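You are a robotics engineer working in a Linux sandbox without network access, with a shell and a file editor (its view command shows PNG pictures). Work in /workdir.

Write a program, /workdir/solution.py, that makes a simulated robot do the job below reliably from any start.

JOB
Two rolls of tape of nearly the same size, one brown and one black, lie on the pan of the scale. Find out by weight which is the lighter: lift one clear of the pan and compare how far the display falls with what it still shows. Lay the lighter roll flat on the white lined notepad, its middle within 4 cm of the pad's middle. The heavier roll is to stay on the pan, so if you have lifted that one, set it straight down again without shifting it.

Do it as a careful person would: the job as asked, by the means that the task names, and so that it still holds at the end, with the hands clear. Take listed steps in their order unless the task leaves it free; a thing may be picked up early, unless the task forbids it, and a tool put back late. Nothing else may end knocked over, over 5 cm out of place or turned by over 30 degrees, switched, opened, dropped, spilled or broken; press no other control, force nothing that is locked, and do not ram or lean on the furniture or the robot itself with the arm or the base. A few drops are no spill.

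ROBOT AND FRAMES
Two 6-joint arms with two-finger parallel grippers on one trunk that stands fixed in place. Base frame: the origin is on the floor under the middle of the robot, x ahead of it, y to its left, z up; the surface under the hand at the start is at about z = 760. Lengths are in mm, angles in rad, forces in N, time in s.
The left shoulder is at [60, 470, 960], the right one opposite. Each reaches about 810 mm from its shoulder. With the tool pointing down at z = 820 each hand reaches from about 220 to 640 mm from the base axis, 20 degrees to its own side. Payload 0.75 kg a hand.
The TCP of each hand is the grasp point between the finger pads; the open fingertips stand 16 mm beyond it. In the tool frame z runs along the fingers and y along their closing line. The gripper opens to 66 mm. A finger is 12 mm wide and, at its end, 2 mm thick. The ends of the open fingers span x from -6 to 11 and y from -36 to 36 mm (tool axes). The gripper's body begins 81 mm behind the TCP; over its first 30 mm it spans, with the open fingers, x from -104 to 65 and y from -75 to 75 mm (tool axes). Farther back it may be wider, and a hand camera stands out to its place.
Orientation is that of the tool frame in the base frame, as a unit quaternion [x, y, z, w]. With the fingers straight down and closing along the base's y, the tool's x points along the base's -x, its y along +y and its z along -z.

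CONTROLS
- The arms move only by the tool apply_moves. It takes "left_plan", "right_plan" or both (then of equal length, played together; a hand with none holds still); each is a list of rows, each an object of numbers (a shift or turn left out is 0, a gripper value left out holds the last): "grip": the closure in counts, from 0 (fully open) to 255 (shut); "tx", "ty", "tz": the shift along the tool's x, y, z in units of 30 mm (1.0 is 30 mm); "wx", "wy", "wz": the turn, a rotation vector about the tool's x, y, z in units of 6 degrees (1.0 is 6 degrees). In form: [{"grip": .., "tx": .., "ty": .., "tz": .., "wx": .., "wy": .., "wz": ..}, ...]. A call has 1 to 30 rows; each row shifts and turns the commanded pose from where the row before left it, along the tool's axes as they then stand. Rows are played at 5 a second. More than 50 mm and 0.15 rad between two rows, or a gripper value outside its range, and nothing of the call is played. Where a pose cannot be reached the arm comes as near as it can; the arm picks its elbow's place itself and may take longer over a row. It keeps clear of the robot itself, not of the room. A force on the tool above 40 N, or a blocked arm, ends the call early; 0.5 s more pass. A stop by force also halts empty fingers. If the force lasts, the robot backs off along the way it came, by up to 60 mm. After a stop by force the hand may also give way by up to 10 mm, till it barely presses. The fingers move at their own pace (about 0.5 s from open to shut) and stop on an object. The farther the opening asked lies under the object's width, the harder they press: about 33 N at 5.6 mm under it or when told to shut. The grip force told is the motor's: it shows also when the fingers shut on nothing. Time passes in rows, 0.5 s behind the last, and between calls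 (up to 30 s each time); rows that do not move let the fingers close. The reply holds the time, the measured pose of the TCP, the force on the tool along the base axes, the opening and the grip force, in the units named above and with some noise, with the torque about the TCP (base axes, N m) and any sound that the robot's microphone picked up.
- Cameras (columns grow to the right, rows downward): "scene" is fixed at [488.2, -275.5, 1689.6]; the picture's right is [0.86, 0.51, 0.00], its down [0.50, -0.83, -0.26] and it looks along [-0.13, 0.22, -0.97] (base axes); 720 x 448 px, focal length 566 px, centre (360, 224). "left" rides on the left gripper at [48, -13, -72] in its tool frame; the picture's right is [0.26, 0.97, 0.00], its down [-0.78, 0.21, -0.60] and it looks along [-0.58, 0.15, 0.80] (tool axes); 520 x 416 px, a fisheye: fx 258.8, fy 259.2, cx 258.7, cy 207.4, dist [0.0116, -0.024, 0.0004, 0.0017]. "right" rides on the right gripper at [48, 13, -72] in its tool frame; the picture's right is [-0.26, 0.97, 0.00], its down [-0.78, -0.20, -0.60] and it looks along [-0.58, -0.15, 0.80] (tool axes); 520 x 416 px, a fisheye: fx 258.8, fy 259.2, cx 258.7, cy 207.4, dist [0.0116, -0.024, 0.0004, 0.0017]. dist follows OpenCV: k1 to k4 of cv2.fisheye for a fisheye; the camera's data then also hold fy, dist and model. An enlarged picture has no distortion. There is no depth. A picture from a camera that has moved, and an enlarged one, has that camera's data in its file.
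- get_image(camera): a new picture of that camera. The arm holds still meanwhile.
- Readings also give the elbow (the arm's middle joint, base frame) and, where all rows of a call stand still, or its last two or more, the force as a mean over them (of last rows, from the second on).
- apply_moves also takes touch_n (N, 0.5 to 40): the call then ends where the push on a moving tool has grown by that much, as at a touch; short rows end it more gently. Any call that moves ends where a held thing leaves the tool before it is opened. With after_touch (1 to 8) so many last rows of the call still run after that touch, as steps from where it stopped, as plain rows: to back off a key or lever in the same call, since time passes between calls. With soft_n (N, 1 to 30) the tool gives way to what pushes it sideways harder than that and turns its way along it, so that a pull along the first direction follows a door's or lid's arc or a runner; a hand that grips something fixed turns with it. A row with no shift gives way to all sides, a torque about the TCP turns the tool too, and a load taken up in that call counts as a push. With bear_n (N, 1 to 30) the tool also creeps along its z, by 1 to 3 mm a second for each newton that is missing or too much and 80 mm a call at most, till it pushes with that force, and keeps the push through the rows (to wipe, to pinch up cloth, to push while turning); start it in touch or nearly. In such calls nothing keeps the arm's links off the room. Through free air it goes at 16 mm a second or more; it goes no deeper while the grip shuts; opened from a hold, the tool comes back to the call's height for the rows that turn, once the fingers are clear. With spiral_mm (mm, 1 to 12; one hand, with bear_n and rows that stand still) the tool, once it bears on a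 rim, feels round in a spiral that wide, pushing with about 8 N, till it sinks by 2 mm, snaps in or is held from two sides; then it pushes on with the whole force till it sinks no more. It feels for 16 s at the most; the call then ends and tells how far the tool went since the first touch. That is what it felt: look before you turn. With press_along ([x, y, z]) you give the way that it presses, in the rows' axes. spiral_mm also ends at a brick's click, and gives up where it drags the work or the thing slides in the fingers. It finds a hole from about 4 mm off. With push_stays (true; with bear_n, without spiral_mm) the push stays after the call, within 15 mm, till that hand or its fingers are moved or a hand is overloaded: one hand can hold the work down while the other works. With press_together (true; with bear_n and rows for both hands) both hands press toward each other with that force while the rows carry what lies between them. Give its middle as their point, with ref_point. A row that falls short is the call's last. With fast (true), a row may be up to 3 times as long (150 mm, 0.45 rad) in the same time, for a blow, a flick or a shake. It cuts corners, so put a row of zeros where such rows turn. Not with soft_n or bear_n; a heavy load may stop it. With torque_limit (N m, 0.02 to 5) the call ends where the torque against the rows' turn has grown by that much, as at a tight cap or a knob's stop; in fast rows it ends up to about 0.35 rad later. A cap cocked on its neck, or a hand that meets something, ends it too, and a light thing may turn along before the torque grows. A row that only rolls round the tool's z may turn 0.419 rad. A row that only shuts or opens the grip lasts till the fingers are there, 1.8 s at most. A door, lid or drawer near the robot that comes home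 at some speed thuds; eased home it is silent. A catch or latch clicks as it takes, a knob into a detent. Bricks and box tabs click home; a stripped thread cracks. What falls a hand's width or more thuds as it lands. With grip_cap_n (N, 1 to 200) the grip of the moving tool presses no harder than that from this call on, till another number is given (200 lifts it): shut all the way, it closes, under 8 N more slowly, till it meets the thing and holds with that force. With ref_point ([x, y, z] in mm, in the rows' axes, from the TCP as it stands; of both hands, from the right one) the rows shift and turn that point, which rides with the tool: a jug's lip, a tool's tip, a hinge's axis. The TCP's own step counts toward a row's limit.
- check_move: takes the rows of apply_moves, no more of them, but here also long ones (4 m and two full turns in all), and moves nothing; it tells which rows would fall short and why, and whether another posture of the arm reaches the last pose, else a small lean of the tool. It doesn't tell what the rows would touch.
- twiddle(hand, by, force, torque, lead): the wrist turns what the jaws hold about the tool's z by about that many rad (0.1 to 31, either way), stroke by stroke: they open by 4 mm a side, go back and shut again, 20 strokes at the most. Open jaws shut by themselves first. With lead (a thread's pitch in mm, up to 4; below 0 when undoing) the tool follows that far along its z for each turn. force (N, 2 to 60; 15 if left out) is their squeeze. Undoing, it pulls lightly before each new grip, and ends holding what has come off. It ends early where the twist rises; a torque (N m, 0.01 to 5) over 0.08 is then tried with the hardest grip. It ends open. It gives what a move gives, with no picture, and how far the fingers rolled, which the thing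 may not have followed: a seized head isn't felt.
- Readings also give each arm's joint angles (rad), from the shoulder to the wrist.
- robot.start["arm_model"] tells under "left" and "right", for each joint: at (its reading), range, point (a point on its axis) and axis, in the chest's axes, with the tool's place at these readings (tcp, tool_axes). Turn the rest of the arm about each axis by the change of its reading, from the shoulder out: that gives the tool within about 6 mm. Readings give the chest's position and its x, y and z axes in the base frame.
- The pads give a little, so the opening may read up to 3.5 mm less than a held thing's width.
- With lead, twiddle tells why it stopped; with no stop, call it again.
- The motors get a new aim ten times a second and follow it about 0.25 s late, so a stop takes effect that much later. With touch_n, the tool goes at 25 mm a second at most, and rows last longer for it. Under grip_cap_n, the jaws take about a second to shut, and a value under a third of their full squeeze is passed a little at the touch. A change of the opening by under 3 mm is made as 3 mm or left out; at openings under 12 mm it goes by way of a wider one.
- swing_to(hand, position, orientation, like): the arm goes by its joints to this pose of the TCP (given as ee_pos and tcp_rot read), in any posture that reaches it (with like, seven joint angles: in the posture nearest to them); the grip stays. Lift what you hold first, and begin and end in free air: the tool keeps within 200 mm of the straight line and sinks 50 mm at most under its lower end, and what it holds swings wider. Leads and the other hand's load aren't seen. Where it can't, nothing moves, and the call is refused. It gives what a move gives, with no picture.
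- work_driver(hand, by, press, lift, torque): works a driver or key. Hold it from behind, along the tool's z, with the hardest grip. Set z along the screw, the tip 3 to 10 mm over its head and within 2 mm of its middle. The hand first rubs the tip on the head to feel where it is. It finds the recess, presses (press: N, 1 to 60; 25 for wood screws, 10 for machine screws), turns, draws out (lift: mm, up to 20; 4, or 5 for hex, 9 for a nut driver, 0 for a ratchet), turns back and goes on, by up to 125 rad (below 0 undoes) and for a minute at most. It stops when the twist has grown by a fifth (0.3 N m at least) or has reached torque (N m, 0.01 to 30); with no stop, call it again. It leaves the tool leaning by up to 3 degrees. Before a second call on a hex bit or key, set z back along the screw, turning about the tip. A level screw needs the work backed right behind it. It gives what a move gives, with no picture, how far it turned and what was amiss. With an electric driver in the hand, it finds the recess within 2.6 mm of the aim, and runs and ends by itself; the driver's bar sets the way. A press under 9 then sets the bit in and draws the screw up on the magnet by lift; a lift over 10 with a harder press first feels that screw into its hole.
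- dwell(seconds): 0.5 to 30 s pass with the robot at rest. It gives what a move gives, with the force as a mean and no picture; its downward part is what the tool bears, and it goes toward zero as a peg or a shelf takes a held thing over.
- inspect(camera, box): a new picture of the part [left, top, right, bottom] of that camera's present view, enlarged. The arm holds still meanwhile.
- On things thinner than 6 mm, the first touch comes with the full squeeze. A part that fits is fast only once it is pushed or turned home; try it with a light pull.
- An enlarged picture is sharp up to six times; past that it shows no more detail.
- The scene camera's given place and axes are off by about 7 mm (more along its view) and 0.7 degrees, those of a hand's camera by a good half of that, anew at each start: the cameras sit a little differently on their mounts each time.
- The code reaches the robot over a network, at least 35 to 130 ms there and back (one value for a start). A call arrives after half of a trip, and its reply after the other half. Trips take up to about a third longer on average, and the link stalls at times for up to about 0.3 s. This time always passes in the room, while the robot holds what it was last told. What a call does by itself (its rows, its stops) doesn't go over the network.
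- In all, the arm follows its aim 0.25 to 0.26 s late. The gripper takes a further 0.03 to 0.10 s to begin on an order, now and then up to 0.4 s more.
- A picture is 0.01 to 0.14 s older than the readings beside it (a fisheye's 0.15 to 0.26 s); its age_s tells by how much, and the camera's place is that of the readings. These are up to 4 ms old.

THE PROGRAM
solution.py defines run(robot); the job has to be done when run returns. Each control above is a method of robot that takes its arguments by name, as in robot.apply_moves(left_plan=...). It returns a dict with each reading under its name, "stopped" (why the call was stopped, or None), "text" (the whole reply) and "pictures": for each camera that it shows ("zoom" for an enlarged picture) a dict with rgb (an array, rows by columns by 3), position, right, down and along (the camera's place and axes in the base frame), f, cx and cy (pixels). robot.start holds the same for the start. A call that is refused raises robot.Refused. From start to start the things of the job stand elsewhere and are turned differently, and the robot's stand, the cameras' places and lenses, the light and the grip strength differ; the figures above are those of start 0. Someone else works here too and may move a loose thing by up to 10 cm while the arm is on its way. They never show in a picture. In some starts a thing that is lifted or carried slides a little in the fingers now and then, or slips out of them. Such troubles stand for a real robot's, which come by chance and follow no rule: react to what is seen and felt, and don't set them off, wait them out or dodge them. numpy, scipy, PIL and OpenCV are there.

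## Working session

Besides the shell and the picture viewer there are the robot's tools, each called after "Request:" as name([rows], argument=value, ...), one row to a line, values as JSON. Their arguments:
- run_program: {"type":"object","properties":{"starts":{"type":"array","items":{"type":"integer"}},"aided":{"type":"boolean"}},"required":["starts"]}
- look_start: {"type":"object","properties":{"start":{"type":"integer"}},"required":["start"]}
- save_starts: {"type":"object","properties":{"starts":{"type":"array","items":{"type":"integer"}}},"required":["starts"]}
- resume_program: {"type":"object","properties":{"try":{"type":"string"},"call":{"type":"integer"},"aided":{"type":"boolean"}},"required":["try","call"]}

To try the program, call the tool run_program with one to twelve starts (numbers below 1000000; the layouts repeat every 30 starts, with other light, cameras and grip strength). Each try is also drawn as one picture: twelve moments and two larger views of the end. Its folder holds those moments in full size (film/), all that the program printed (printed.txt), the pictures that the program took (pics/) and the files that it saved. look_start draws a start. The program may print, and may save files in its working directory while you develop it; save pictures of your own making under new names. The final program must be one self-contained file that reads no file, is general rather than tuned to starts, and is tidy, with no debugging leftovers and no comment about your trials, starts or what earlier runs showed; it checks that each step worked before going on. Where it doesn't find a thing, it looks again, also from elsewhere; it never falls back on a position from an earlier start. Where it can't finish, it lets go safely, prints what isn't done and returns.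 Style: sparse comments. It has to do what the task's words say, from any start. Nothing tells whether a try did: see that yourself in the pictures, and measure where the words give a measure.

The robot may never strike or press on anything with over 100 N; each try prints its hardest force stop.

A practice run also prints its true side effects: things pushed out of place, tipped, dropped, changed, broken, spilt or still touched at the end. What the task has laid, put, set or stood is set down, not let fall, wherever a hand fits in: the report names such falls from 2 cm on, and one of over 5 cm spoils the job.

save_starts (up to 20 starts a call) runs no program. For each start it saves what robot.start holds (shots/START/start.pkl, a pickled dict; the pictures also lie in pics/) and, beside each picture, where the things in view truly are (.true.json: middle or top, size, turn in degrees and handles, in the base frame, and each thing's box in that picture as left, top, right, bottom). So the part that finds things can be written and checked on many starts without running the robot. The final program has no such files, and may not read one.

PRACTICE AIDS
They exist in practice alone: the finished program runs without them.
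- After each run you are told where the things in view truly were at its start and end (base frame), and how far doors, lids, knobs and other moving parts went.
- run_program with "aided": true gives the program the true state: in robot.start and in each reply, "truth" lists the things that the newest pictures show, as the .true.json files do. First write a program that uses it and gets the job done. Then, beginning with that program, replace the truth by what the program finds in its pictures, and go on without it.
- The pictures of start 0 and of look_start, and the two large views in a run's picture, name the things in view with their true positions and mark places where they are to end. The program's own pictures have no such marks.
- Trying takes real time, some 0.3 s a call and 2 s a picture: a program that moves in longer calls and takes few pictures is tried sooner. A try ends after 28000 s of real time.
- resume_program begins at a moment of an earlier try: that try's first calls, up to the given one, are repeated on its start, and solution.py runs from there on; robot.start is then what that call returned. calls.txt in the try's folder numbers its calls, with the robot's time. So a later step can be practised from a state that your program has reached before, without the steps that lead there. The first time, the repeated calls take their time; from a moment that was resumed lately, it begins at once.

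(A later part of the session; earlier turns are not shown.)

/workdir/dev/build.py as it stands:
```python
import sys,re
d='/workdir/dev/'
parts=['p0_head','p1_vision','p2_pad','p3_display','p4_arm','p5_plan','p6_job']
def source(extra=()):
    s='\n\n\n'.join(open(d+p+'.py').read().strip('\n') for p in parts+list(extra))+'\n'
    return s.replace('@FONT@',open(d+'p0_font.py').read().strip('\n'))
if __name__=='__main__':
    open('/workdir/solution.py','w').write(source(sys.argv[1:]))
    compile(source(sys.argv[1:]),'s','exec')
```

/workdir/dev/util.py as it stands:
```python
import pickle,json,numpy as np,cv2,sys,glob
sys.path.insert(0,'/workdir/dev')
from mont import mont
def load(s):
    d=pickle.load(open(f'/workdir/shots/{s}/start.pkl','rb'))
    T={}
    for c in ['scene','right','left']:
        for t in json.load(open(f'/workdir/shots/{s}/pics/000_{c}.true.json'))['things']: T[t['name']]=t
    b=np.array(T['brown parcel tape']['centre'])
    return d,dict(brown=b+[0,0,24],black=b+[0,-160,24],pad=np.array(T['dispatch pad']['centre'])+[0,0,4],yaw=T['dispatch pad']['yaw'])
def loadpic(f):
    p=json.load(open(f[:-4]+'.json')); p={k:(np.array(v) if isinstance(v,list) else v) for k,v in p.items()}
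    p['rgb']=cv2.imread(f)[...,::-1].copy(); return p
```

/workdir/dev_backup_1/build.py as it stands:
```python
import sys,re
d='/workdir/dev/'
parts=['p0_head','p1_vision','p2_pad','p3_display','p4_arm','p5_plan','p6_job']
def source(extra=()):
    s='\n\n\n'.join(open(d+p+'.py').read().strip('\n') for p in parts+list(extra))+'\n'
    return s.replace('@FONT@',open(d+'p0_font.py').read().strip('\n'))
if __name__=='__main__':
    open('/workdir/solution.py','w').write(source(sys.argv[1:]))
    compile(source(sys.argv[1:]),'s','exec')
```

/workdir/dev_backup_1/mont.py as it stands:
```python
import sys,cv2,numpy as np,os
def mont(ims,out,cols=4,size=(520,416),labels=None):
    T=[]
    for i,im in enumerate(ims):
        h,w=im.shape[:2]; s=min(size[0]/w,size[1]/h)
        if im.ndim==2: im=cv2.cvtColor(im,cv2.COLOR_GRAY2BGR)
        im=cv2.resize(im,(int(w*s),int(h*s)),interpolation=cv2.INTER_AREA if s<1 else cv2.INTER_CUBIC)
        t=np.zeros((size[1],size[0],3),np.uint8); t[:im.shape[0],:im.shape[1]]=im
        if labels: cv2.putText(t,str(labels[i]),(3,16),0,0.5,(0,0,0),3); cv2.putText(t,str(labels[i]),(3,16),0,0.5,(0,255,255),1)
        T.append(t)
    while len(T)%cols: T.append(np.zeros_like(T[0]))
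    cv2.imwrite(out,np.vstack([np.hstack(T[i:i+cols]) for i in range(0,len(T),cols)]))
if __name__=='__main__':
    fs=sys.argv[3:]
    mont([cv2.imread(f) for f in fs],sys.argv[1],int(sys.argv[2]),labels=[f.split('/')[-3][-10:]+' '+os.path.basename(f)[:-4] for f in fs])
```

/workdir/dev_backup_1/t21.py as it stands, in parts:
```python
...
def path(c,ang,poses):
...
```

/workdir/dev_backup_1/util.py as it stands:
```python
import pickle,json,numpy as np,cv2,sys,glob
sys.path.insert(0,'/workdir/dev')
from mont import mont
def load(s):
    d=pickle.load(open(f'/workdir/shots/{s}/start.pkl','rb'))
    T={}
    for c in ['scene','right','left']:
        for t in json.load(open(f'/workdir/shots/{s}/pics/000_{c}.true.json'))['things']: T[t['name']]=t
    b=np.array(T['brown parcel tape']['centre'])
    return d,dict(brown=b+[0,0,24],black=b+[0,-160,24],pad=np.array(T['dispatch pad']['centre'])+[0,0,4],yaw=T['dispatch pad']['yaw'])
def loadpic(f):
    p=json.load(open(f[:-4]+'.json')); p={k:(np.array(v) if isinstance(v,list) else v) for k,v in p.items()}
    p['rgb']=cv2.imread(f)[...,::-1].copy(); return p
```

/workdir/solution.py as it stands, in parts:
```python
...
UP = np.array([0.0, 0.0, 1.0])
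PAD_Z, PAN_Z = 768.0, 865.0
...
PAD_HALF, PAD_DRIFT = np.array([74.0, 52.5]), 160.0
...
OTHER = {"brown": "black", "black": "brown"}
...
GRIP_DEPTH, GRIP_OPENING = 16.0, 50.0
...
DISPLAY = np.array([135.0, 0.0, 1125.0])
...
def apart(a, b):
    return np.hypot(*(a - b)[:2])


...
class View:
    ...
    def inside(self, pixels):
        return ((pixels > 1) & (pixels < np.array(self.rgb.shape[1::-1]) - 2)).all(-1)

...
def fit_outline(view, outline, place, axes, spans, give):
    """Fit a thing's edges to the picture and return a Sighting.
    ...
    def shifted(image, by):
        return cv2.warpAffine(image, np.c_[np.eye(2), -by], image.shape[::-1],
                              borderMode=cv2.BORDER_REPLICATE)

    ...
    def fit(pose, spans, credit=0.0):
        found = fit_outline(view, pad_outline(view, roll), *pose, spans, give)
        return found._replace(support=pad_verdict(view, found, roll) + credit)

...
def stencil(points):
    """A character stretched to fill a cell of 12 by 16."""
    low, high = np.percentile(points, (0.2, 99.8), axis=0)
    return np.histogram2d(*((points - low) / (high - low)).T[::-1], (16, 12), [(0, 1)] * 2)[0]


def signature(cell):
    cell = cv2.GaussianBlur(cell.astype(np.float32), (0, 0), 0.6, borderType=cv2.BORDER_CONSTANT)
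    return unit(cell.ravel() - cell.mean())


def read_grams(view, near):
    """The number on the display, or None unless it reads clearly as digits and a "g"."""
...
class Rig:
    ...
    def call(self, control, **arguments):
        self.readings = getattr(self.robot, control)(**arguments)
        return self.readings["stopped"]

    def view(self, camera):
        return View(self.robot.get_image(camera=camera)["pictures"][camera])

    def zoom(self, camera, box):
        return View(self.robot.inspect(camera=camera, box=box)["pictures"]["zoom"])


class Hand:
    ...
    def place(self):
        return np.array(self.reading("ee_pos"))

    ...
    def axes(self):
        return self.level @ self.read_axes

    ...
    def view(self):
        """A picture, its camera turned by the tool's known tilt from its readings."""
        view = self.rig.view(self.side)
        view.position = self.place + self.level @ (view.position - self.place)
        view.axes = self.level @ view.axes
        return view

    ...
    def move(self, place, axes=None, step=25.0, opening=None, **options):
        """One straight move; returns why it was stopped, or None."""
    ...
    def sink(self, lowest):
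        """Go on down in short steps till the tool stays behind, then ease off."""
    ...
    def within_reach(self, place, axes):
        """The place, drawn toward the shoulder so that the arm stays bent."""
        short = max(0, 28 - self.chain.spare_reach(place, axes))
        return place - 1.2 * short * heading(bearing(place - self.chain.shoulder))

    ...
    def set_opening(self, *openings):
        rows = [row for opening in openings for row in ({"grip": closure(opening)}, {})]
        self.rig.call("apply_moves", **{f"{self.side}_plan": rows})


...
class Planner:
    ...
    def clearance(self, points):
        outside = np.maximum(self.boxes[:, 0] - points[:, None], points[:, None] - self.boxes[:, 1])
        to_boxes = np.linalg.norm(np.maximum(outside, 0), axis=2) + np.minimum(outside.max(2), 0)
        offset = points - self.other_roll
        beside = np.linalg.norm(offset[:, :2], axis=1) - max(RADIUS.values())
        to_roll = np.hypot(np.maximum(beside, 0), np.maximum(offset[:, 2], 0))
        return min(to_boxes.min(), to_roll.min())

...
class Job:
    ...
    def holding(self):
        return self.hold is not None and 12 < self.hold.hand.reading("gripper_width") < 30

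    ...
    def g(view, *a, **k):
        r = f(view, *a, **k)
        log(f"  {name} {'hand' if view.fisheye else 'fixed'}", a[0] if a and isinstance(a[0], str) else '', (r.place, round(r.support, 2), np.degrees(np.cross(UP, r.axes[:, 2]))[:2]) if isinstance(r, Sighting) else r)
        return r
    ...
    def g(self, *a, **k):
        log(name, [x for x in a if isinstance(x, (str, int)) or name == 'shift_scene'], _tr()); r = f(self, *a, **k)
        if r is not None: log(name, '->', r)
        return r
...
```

Request:
resume_program(try="022_start7", call=33, aided=true)

```text
start 7: the program ran to its end; ended at 94 s after 32 calls; force stops 0; side effects: none; picture: runs/029_start7/film.png
truly, at the start (base frame, mm): brown parcel tape middle [590.0, -167.0, 889.0], turned -90.0 degrees; dispatch pad middle [429.0, 20.0, 764.0], turned 19.0 degrees; parcel scale tare button middle [446.0, -307.0, 824.0], slid to -0.0 (shut 0.0, open 2.0); duct tape middle [590.0, -327.0, 889.0], turned -90.0 degrees; parcel scale middle [590.0, -247.0, 970.0], turned -90.0 degrees; amber parcel tape middle [418.0, 329.0, 782.0], turned -90.0 degrees
truly, at the end (base frame, mm): brown parcel tape middle [430.0, 25.0, 792.0], turned 111.0 degrees; dispatch pad middle [429.0, 20.0, 764.0], turned 19.0 degrees; parcel scale tare button middle [446.0, -307.0, 824.0], slid to -0.0 (shut 0.0, open 2.0); amber parcel tape middle [418.0, 329.0, 782.0], turned -90.0 degrees; duct tape middle [590.0, -327.0, 889.0], turned -90.0 degrees
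truly, parts that move: parcel scale tare button slides from 0 (shut) to 2 (open) mm: -0 at the start, -0 to -0 on the way, -0 at the end; top drawer unit drawer slides from 0 (shut) to 455 (open) mm: 0 at the start, 0 to 0 on the way, 0 at the end
True
```

Request:
resume_program(try="022_start20", call=33, aided=true)

```text
start 20: the program ran to its end; ended at 49 s after 6 calls; force stops 0; side effects: spare tape tipped; spare tape was dropped, not set down; picture: runs/030_start20/film.png
truly, at the start (base frame, mm): brown parcel tape middle [490.0, -377.0, 889.0], turned -90.0 degrees; dispatch pad middle [326.0, -98.0, 764.0], turned -113.0 degrees; black divider board middle [472.0, 397.0, 835.0], turned -112.0 degrees; parcel scale tare button middle [346.0, -517.0, 824.0], slid to -0.0 (shut 0.0, open 2.0); duct tape middle [490.0, -537.0, 889.0], turned -90.0 degrees; yellow parcel tape middle [336.0, 434.0, 784.0], turned -90.0 degrees; parcel scale middle [490.0, -457.0, 970.0], turned -90.0 degrees; mat grip pack middle [470.0, 434.0, 776.0], turned -93.0 degrees; white ballpoint pen middle [383.0, 491.0, 766.0], turned -93.0 degrees; mat grip pack middle [471.0, 390.0, 776.0], turned -93.0 degrees; mat grip pack middle [467.0, 390.0, 768.0], turned -93.0 degrees; black grip box middle [497.0, 367.0, 797.0], turned -93.0 degrees; mat grip pack middle [461.0, 346.0, 776.0], turned -93.0 degrees; amber parcel tape middle [318.0, 329.0, 782.0], turned -90.0 degrees; mat grip pack middle [469.0, 345.0, 768.0], turned -93.0 degrees; white ballpoint pen middle [533.0, 472.0, 766.0], turned -91.0 degrees
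truly, at the end (base frame, mm): brown parcel tape middle [407.0, -210.0, 815.0], turned 1.0 degrees; dispatch pad middle [326.0, -98.0, 764.0], turned -113.0 degrees; parcel scale tare button middle [346.0, -517.0, 824.0], slid to -0.0 (shut 0.0, open 2.0); duct tape middle [490.0, -537.0, 889.0], turned -90.0 degrees; yellow parcel tape middle [336.0, 434.0, 784.0], turned -90.0 degrees; white ballpoint pen middle [383.0, 491.0, 766.0], turned -93.0 degrees; parcel scale middle [490.0, -457.0, 970.0], turned -90.0 degrees; black divider board middle [472.0, 397.0, 835.0], turned -112.0 degrees; mat grip pack middle [470.0, 434.0, 776.0], turned -93.0 degrees; amber parcel tape middle [318.0, 329.0, 782.0], turned -90.0 degrees; mat grip pack middle [471.0, 390.0, 776.0], turned -93.0 degrees; mat grip pack middle [467.0, 390.0, 768.0], turned -93.0 degrees; white ballpoint pen middle [533.0, 472.0, 766.0], turned -91.0 degrees; mat grip pack middle [461.0, 346.0, 776.0], turned -93.0 degrees; black grip box middle [497.0, 367.0, 797.0], turned -93.0 degrees; mat grip pack middle [469.0, 345.0, 768.0], turned -93.0 degrees
truly, parts that move: parcel scale tare button slides from 0 (shut) to 2 (open) mm: -0 at the start, -0 to -0 on the way, -0 at the end; stapler arm turns from 0 (shut) to 9 (open) degrees: -0 at the start, -0 to -0 on the way, -0 at the end
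False
```

```bash
cd /workdir && ls runs | tail -5 && for d in 028_start5 029_start7 030_start20; do echo "== $d"; sed -n '/^recover/,$p' runs/$d/log.txt | grep -vE "step gap|find_roll fixed" | sed 's/duc\[[^]]*\]0//; s/dis\[[^]]*\]0//; s/ F \[[^]]*\]//' | cut -c1-150 | head -26; done
```

```text
027_start5
027_start7
028_start5
029_start7
030_start20
== 028_start5
recover ['brown'] 
turn_flat ['brown'] 
  t52.6 l to [ 336.8  -20.5 1000. ] err [ 0.   3.3 -8.6] [ 1.1  0.2 -0. ] w 50.2 0.0 bro[391, -113, 816]93  
  t54.2 l to [336.8 -20.5 886. ] err [-0.6  1.7 -5.6] [ 0.9  0.1 -0.1] w 50.2 0.0 bro[391, -113, 816]93  
  find_roll hand brown None
turn_flat -> False
  t56.1 l to [ 336.2  -18.8 1000. ] err [-1.   0.4 -3. ]  w 50.2 0.0 bro[391, -113, 816]93  
  t61.3 l to [ 280.   560.  1069.9] err [ 2.5 -3.9  9.6] [ 0.  -2.1 -0.5] w 50.2 0.2 bro[391, -113, 816]93  
turn_flat ['brown'] bro[391, -113, 816]93  
  t67.2 l to [ 338.2  -20.1 1000. ] err [ 2.8 -0.6 -1.7] [ 0.2 -0.1  0. ] w 50.2 0.1 bro[391, -113, 816]93  
  t68.8 l to [338.2 -20.1 886. ] err [ 0.1  1.6 -2.3] [0.2 0.  0.2] w 50.2 0.1 bro[391, -113, 816]93  
  find_roll hand brown (array([-0.4,  0. , -6.6]), 0.76, array([-3.9, -1. ]))
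  t70.1 l to [341.5 -63.2 850.8] err [2.5 1.5 0.5] [ 0.3 -0.4  0.2] w 50.2 0.1 bro[391, -113, 816]93  
  find_roll hand brown (array([-0.5, -1. , -3.5]), 0.63, array([-0.1,  0.2]))
take [] bro[391, -113, 816]93  
  !! stopped in row 4 (left hand): the force on the tool changed by as much as was asked; the commanded pose now lies on the row's line, as far along 
  t73.8 l to [ 348.6 -114.4  817.4] err [ 2.9  5.1 -5.3] [ 0.6 -0.   0.5] w 50.2 0.0 bro[393, -113, 816]93  
   opening 0 21.7 [ 350.8 -108.5  811.5] bro[391, -111, 815]90  
  t76.6 l to [348.2 -88.7 835.1] err [-1.7 -2.3  8. ] [-0.9  0.3  0.2] w 20.9 33.1 bro[387, -94, 845]89  
take -> True
  t78.2 l to [343.9 -71.2 866.7] err [ 0.1 -1.3  5.4]  w 20.9 33.3 bro[385, -76, 874]90  
  t86.4 l to [382.2  13.4 890. ] err [-2.1 -0.9  5.8] [-0.1 -0.4 -0.9] w 20.5 33.3 bro[338, -6, 884]6  
set_down [] bro[338, -6, 884]6  
  t88.4 l to [382.2  13.4 828. ] err [-1.2 -0.8  6.3] [-0.4 -0.4 -0. ] w 20.5 33.0 bro[339, -7, 823]6  
let_go [] bro[341, -9, 798]7  
   opening 50.0 49.8 [382.4  12.  808.3] bro[341, -8, 792]0  
== 029_start7
recover ['brown'] 
turn_flat ['brown'] 
  t51.4 l to [ 400.5   25.5 1000. ] err [ 4.4  2.  -8. ] [0.8 0.5 0.1] w 49.9 0.0 bro[479, -54, 820]76  
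  t53.0 l to [400.5  25.5 886. ] err [ 1.3  0.8 -6. ] [1.2 0.  0.1] w 49.9 0.0 bro[479, -54, 820]76  
  find_roll hand brown (array([ -6.9,   8.6, -13.8]), 0.93, array([13.8, -1.3]))
  t54.4 l to [413.8 -37.  851.6] err [-3.4  1.8 -3.8] [-0.1  0.5 -0.6] w 49.9 0.1 bro[479, -54, 820]76  
  find_roll hand brown (array([7.2, 0.2, 1. ]), 0.64, array([ 3.9, -0.2]))
take [] bro[479, -54, 820]76  
  !! stopped in row 4 (left hand): the force on the tool changed by as much as was asked; the commanded pose now lies on the row's line, as far along 
  t57.6 l to [432.  -67.  802.8] err [-2.2  7.5  6.8] [-0.3 -0.2  0.5] w 49.9 0.0 bro[480, -55, 820]77  
   opening 0 21.8 [430.5 -58.9 809.7] bro[475, -54, 822]73  
  t60.5 l to [424.  -41.  840.8] err [-3.9 -2.4  1.5] [-0.5  0.6  0.3] w 21.4 32.7 bro[465, -39, 854]73  
take -> True
  t62.3 l to [413.6 -25.5 873.4] err [-0.7 -1.   3.3]  w 21.4 32.8 bro[457, -23, 888]73  
  t70.3 l to [463.5  45.2 890. ] err [-1.3  1.2  1.9] [-0.6 -0.   0.1] w 21.4 33.3 bro[425, 25, 891]5  
set_down [] bro[425, 25, 891]5  
  t72.2 l to [463.5  45.2 828. ] err [ 1.1 -0.4  5.6] [-0.8  0.1  0.4] w 21.4 33.1 bro[428, 24, 832]5  
let_go [] bro[431, 24, 797]6  
   opening 50.0 49.9 [465.   43.1 799.8] bro[430, 25, 792]0  
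  t87.2 l to [465.   43.1 869.8] err [3.1 2.5 3.3]  w 49.9 0.0 bro[430, 25, 792]0  
set_down -> True
turn_flat -> True
recover -> True
  t89.1 l to [ 468.1   45.6 1000. ] err [-1.6  1.4  4.5]  w 49.9 0.0 bro[430, 25, 792]0  
  t93.7 l to [ 280.   560.  1069.9] err [-3.5  3.6 -4.8] [-0.5  0.3 -0. ] w 49.9 0.1 bro[430, 25, 792]0  
== 030_start20
recover ['brown'] 
turn_flat ['brown'] 
turn_flat -> False
turn_flat ['brown'] 
turn_flat -> False
turn_flat ['brown'] 
turn_flat -> False
recover -> False
```

```bash
cd /workdir && python3 dev/build.py && wc -l solution.py && (python3 -m pyflakes solution.py 2>&1 | head); awk 'length>100{print FILENAME":"FNR": "length": "$0}' dev/p0_head.py dev/p1_vision.py dev/p[2-6]*.py; grep -n "#" solution.py; python3 - <<'E'
import ast,re
s=open('/workdir/solution.py').read(); t=ast.parse(s)
names=[n.name for n in ast.walk(t) if isinstance(n,(ast.FunctionDef,ast.ClassDef))]+[n.id for n in ast.walk(t) if isinstance(n,ast.Name) and n.id.isupper()]
print([n for n in set(names) if len(re.findall(r'\b'+n+r'\b',s))<2])
E
sed -n '/def pick/,$p' solution.py
```

```text
1078 solution.py
python3.13: No module named pyflakes
dev/p1_vision.py:209: 102:     return max((fit_outline(view, outline, due - drop * UP, np.eye(3), (6, 5, 4, 3, 2, 2), (10, 0.12))
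dev/p1_vision.py:214: 101:     """Look from above for a roll on its tread: the middle of its left face and its axes, or None."""
dev/p2_pad.py:17: 104:         passing = points + (view.position - points) * (z - points[..., 2:]) / (view.position[2] - PAD_Z)
dev/p2_pad.py:42: 110:     paper = (light > white - (0.25 if roll is None else 0.55)) & (np.abs(warmth) < 0.25) & view.inside(pixels)
dev/p2_pad.py:62: 104:         edge = np.clip((shifted(light, way) - shifted(light, -way)) / 0.04, 0, 1) * shifted(bright, way)
dev/p2_pad.py:66: 101:         return np.sqrt(np.abs(cv2.filter2D(edge, -1, kernel, borderType=cv2.BORDER_CONSTANT)) + 0.05)
dev/p2_pad.py:69: 106:     scores = np.array([sum(map(side_score, np.split(points @ flat / pitch, 4), 1.3 * inward[::16] @ flat))
dev/p2_pad.py:86: 106:         fits = [f for f in fits if apart(f.place, near) < PAD_DRIFT] + [fit((near, axes), (5, 3, 3), 0.1)]
dev/p3_display.py:61: 104:     matches = max((np.array([known @ signature(stencil(points @ [[1, a], [b, 1]])) for points in found])
dev/p4_arm.py:153: 102:             stopped = self.rig.call("apply_moves", **{f"{self.side}_plan": rows[k:k + 30]}, **options)
dev/p4_arm.py:184: 104:                 self.move(self.within_reach(np.append(place[:2], self.SAFE_Z), axes), axes, 35, opening)
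dev/p5_plan.py:78: 103:                 gaps.append(self.clearance(np.r_[place + self.HAND @ axes.T, roll - droop + self.RIM]))
dev/p6_job.py:23: 101:             for hand in sorted((self.left, self.right), key=lambda h: apart(h.chain.shoulder, spot)):
dev/p6_job.py:92: 107:                 shown = read_grams(self.rig.zoom("left", self.display_box), self.places["scale"] + DISPLAY)
dev/p6_job.py:126: 102:                 print(f"The {name} roll weighs {total - rest} g and the {OTHER[name]} roll {rest} g.")
dev/p6_job.py:219: 103:             hand.set_opening(width - 3, width + 1, width + 4, width + 8, max(width + 12, GRIP_OPENING))
dev/p6_job.py:228: 105:             stopped = self.holding() and (hand.move(spot + 28 * UP, axes, 12) or hand.sink(spot[2] - 30))
24:# Corners of the scale's pan, sloping front, pole and display, from the middle of the rolls.
33:# The display's characters, 12 by 16 bits each.
761:    # Looking
823:    # Weighing
885:    # Handling
977:        # Friction in a stretched arm can read as a force, so after a stop aim a little nearer.
['run']
    def pick(self, name, hands):
        """Take the roll by its wall and lift it clear; False if that failed."""
        grips = {hand: self.planner(hand, name).best_grip(name, self.places[name], self.goal())
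                 for hand in hands}
        hand = max(hands, key=grips.get)
        for idle in set(hands) - {hand}:
            idle.park()
        grip = grips[hand][1]
        yaw = self.approach(hand, grip)
        if yaw is None:
            return False
        place, axes = grip.pose(self.places[name], yaw)
        return self.take(Hold(hand, grip, yaw, place), axes, 30 * UP)

    def take(self, hold, axes, lift):
        """Close in on the hold's place, shut the fingers and lift; False if that failed."""
        hand, place = hold.hand, hold.place
        if hand.move(place, axes, touch_n=12) and np.linalg.norm(hand.place - place) > 42:
            hand.move(place, axes, touch_n=15)
        if np.linalg.norm(hand.place - place) > 12:
            hand.move(hand.place + 2 * lift)
            return False
        hand.set_opening(0)
        self.hold = hold._replace(place=hand.place)
        if self.holding():
            hand.move(hand.place + lift, axes, step=8)
        if not self.holding():
            self.let_go()
        return self.holding()

    def let_go(self):
        """Open by stages, so that the roll settles where it is, and rise clear of it."""
        hand, self.hold = self.hold.hand, None
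        width = hand.reading("gripper_width")
        if width > 8:
            hand.set_opening(width - 3, width + 1, width + 4, width + 8, max(width + 12, GRIP_OPENING))
        hand.move(hand.place + (70 if width > 8 else 40) * UP)

    def set_down(self, place, axes):
        """Lower the roll till it bears, the tool at about `place`; False if it was lost."""
        hand = self.hold.hand
        # Friction in a stretched arm can read as a force, so after a stop aim a little nearer.
        nearer = 12 * heading(bearing(hand.chain.shoulder - place))
        for spot in place + np.outer(range(4), nearer):
            stopped = self.holding() and (hand.move(spot + 28 * UP, axes, 12) or hand.sink(spot[2] - 30))
            if not stopped:
                break
        kept = self.holding()
        self.let_go()
        return kept

    def put_back(self):
        self.set_down(self.hold.place, tool_axes(self.hold.yaw, self.hold.grip.lean))

    def carry(self):
        """Take the held roll to the notepad and set it down; False if it did not get there."""
        hand, grip, start_yaw, _ = self.hold
        planner = self.planner(hand, grip.name)
        spot, yaw = planner.nearest_spot(grip, self.goal())
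        z = planner.carry_height(grip, self.places[grip.name], start_yaw, spot, yaw) - GRIP_DEPTH
        place, axes = grip.pose(spot, yaw)
        if hand.place[2] < z - 5:
            hand.move(np.append(hand.place[:2], z), step=12)
        if not self.holding() or self.slid_down():
            self.put_back()
            return False
        above = hand.within_reach(np.append(place[:2], hand.place[2]), axes)
        for _ in range(3):
            if self.holding() and apart(hand.place, above) > 12:
                hand.move(above, axes, step=16)
        self.places[grip.name] = spot
        return self.set_down(place, axes)

    def turn_flat(self, name, face, frame):
        """Take a roll on its tread by its left face and set it down flat; False if that failed."""
        hand, grip = self.left, Grip(name, 1, np.radians(40))
        planner = self.planner(hand, name)
        wall, tool = grip.pose(np.zeros(3), np.pi / 2)
        place = face + frame @ wall
        if hand.chain.spare_reach(place, frame @ tool) < 0 or planner.clearance(place[None]) < 10:
            return False
        for back in (110, 60):
            hand.travel(face + frame @ (wall - back * tool[:, 2]), frame @ tool, GRIP_OPENING)
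            view = hand.view()
            view.position, view.axes = (view.position - face) @ frame, frame.T @ view.axes
            seen = find_roll(view, name, -ROLL_HEIGHT, np.zeros(3), 40)
            if not seen:
                return False
            face, frame = face + frame @ seen.place, frame @ seen.axes
        spot, yaw = planner.nearest_spot(grip, self.goal())
        lift = 25 * UP + 20 * frame[:, 2]
        if not self.take(Hold(hand, grip, yaw, face + frame @ wall), frame @ tool, lift):
            return False
        place, axes = grip.pose(spot, yaw)
        self.hold = self.hold._replace(place=place)
        hand.move(hand.place + lift, step=8)
        hand.move(hand.within_reach(place + 90 * UP, axes), axes, step=16)
        return self.set_down(place, axes)

    def recover(self, name):
        """Turn a lost roll flat if it stands on its tread; True if it was set down so."""
        for _ in range(3):
            self.park()
            view = self.scene()
            standing = not find_flat_roll(view, name) and find_standing_roll(view, name)
            if not standing:
                break
            if self.turn_flat(name, *standing):
                return True
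        return False

    def deliver(self, name):
        for _ in range(TRIES):
            if not self.hold and not self.pick(name, [self.right, self.left]):
                continue
            self.park()
            pad = self.pad_in(self.scene(), self.places[name])
            if pad:
                self.note("pad", pad)
            laid = self.carry() or self.recover(name)
            self.park()
            self.search_roll(name)
            self.search_pad(self.places[name])
            miss = apart(self.places[name], self.places["pad"])
            if laid and miss < 25:
                print(f"The {name} roll lies {miss:.0f} mm from the notepad's middle.")
                return
        raise Unfinished(f"the {name} roll is not in the middle of the notepad")


def run(robot):
    job = Job(robot)
    try:
        job.survey()
        lighter = job.weigh()
        job.deliver(lighter)
        job.search_roll(OTHER[lighter], [PAN_Z])
        print(f"The {OTHER[lighter]} roll lies on the pan.")
    except (Unfinished, robot.Refused) as trouble:
        print(f"Not done: {trouble}.")
        if job.hold:
            job.put_back()
    job.park()
```

```bash
cd /workdir && cp solution.py dev/before_wrap.py && python3 - <<'E'
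def sub(f,*pairs):
    p=f'/workdir/dev/{f}.py'; s=open(p).read()
    for a,b in pairs:
        assert s.count(a)==1,(f,a); s=s.replace(a,b)
    open(p,'w').write(s)
sub('p1_vision',
('''    return max((fit_outline(view, outline, due - drop * UP, np.eye(3), (6, 5, 4, 3, 2, 2), (10, 0.12))
                for drop in range(0, 40, 8)), key=lambda f: f.support)''',
'''    fits = [fit_outline(view, outline, due - drop * UP, np.eye(3), (6, 5, 4, 3, 2, 2), (10, 0.12))
            for drop in range(0, 40, 8)]
    return max(fits, key=lambda f: f.support)'''),
('Look from above for a roll on its tread: the middle of its left face and its axes, or None.',
 "Look from above for a roll on its tread: its left face's middle and its axes, or None."))
sub('p2_pad',
('''        passing = points + (view.position - points) * (z - points[..., 2:]) / (view.position[2] - PAD_Z)
''','''        share = (z - points[..., 2:]) / (view.position[2] - PAD_Z)
        passing = points + share * (view.position - points)
'''),
('''    paper = (light > white - (0.25 if roll is None else 0.55)) & (np.abs(warmth) < 0.25) & view.inside(pixels)
''','''    shade = 0.25 if roll is None else 0.55
    paper = (light > white - shade) & (np.abs(warmth) < 0.25) & view.inside(pixels)
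'''),
('''        edge = np.clip((shifted(light, way) - shifted(light, -way)) / 0.04, 0, 1) * shifted(bright, way)
''','''        step = shifted(light, way) - shifted(light, -way)
        edge = np.clip(step / 0.04, 0, 1) * shifted(bright, way)
'''),
('''        return np.sqrt(np.abs(cv2.filter2D(edge, -1, kernel, borderType=cv2.BORDER_CONSTANT)) + 0.05)
''','''        along_side = cv2.filter2D(edge, -1, kernel, borderType=cv2.BORDER_CONSTANT)
        return np.sqrt(np.abs(along_side) + 0.05)
'''),
('''    scores = np.array([sum(map(side_score, np.split(points @ flat / pitch, 4), 1.3 * inward[::16] @ flat))
                       for flat in flats])''','''    scores = np.array([sum(map(side_score, np.split(points @ flat / pitch, 4),
                               1.3 * inward[::16] @ flat)) for flat in flats])'''),
('''        fits = [f for f in fits if apart(f.place, near) < PAD_DRIFT] + [fit((near, axes), (5, 3, 3), 0.1)]
''','''        fits = [f for f in fits if apart(f.place, near) < PAD_DRIFT]
        fits.append(fit((near, axes), (5, 3, 3), 0.1))
'''))
sub('p3_display',
('''    matches = max((np.array([known @ signature(stencil(points @ [[1, a], [b, 1]])) for points in found])
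                   for a in slants for b in slants), key=lambda m: m.max(1).sum())
''','''    shears = [np.array([[1, a], [b, 1]]) for a in slants for b in slants]
    matches = max((np.array([known @ signature(stencil(points @ shear)) for points in found])
                   for shear in shears), key=lambda m: m.max(1).sum())
'''))
sub('p4_arm',
('''            stopped = self.rig.call("apply_moves", **{f"{self.side}_plan": rows[k:k + 30]}, **options)
''','''            plan = {f"{self.side}_plan": rows[k:k + 30]}
            stopped = self.rig.call("apply_moves", **plan, **options)
'''),
('''                self.move(self.within_reach(np.append(place[:2], self.SAFE_Z), axes), axes, 35, opening)
''','''                above = self.within_reach(np.append(place[:2], self.SAFE_Z), axes)
                self.move(above, axes, 35, opening)
'''))
sub('p5_plan',
('''                gaps.append(self.clearance(np.r_[place + self.HAND @ axes.T, roll - droop + self.RIM]))
''','''                points = np.r_[place + self.HAND @ axes.T, roll - droop + self.RIM]
                gaps.append(self.clearance(points))
'''))
sub('p6_job',
('''            for hand in sorted((self.left, self.right), key=lambda h: apart(h.chain.shoulder, spot)):
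                if apart(hand.chain.shoulder, spot) < 720:
''','''            distances = {hand: apart(hand.chain.shoulder, spot) for hand in (self.left, self.right)}
            for hand in sorted(distances, key=distances.get):
                if distances[hand] < 720:
'''),
('''                shown = read_grams(self.rig.zoom("left", self.display_box), self.places["scale"] + DISPLAY)
''','''                view = self.rig.zoom("left", self.display_box)
                shown = read_grams(view, self.places["scale"] + DISPLAY)
'''),
('''print(f"The {name} roll weighs {total - rest} g and the {OTHER[name]} roll {rest} g.")''',
 '''print(f"The {name} roll weighs {total - rest} g, the {OTHER[name]} one {rest} g.")'''),
('''            hand.set_opening(width - 3, width + 1, width + 4, width + 8, max(width + 12, GRIP_OPENING))
''','''            stages = [width + more for more in (-3, 1, 4, 8)]
            hand.set_opening(*stages, max(width + 12, GRIP_OPENING))
'''),
('''            stopped = self.holding() and (hand.move(spot + 28 * UP, axes, 12) or hand.sink(spot[2] - 30))
            if not stopped:
                break
''','''            if not self.holding():
                break
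            if not (hand.move(spot + 28 * UP, axes, 12) or hand.sink(spot[2] - 30)):
                break
'''))
E
python3 dev/build.py && awk 'length>100{print FNR": "length}' solution.py; cat > dev/t26.py <<'E'
import sys; sys.path.insert(0,'/workdir/dev')
from util import *
A,B={},{}
exec(open('/workdir/dev/before_wrap.py').read(),A); exec(open('/workdir/solution.py').read(),B)
bad=n=0
for s in (0,3,8,19,24,41):
    d,T=load(s)
    for roll in (None,T['pad']+(0,0,48)):
        r=[M['find_pad'](M['View'](d['pictures']['scene']),T['pad'] if roll is not None else None,np.eye(3),roll) for M in(A,B)]
        n+=1; bad+= bool(r[0])!=bool(r[1]) or bool(r[0]) and np.abs(r[0].place-r[1].place).max()>1e-3
for f in sorted(glob.glob('/workdir/runs/025_start19/pics/*zoom.png')):
    r=[M['read_grams'](M['View'](loadpic(f)),np.array([625.,-217,1125])) for M in(A,B)]; n+=1; bad+=r[0]!=r[1]; print(r,end=' ')
print(n,bad)
E
python3 dev/t26.py
```

```text
Traceback (most recent call last):
  File "/workdir/dev/t26.py", line 7, in <module>
    d,T=load(s)
        ~~~~^^^
  File "/workdir/dev/util.py", line 5, in load
    d=pickle.load(open(f'/workdir/shots/{s}/start.pkl','rb'))
                  ~~~~^^^^^^^^^^^^^^^^^^^^^^^^^^^^^^^^^^^^^^
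FileNotFoundError: [Errno 2] No such file or directory: '/workdir/shots/41/start.pkl'
```

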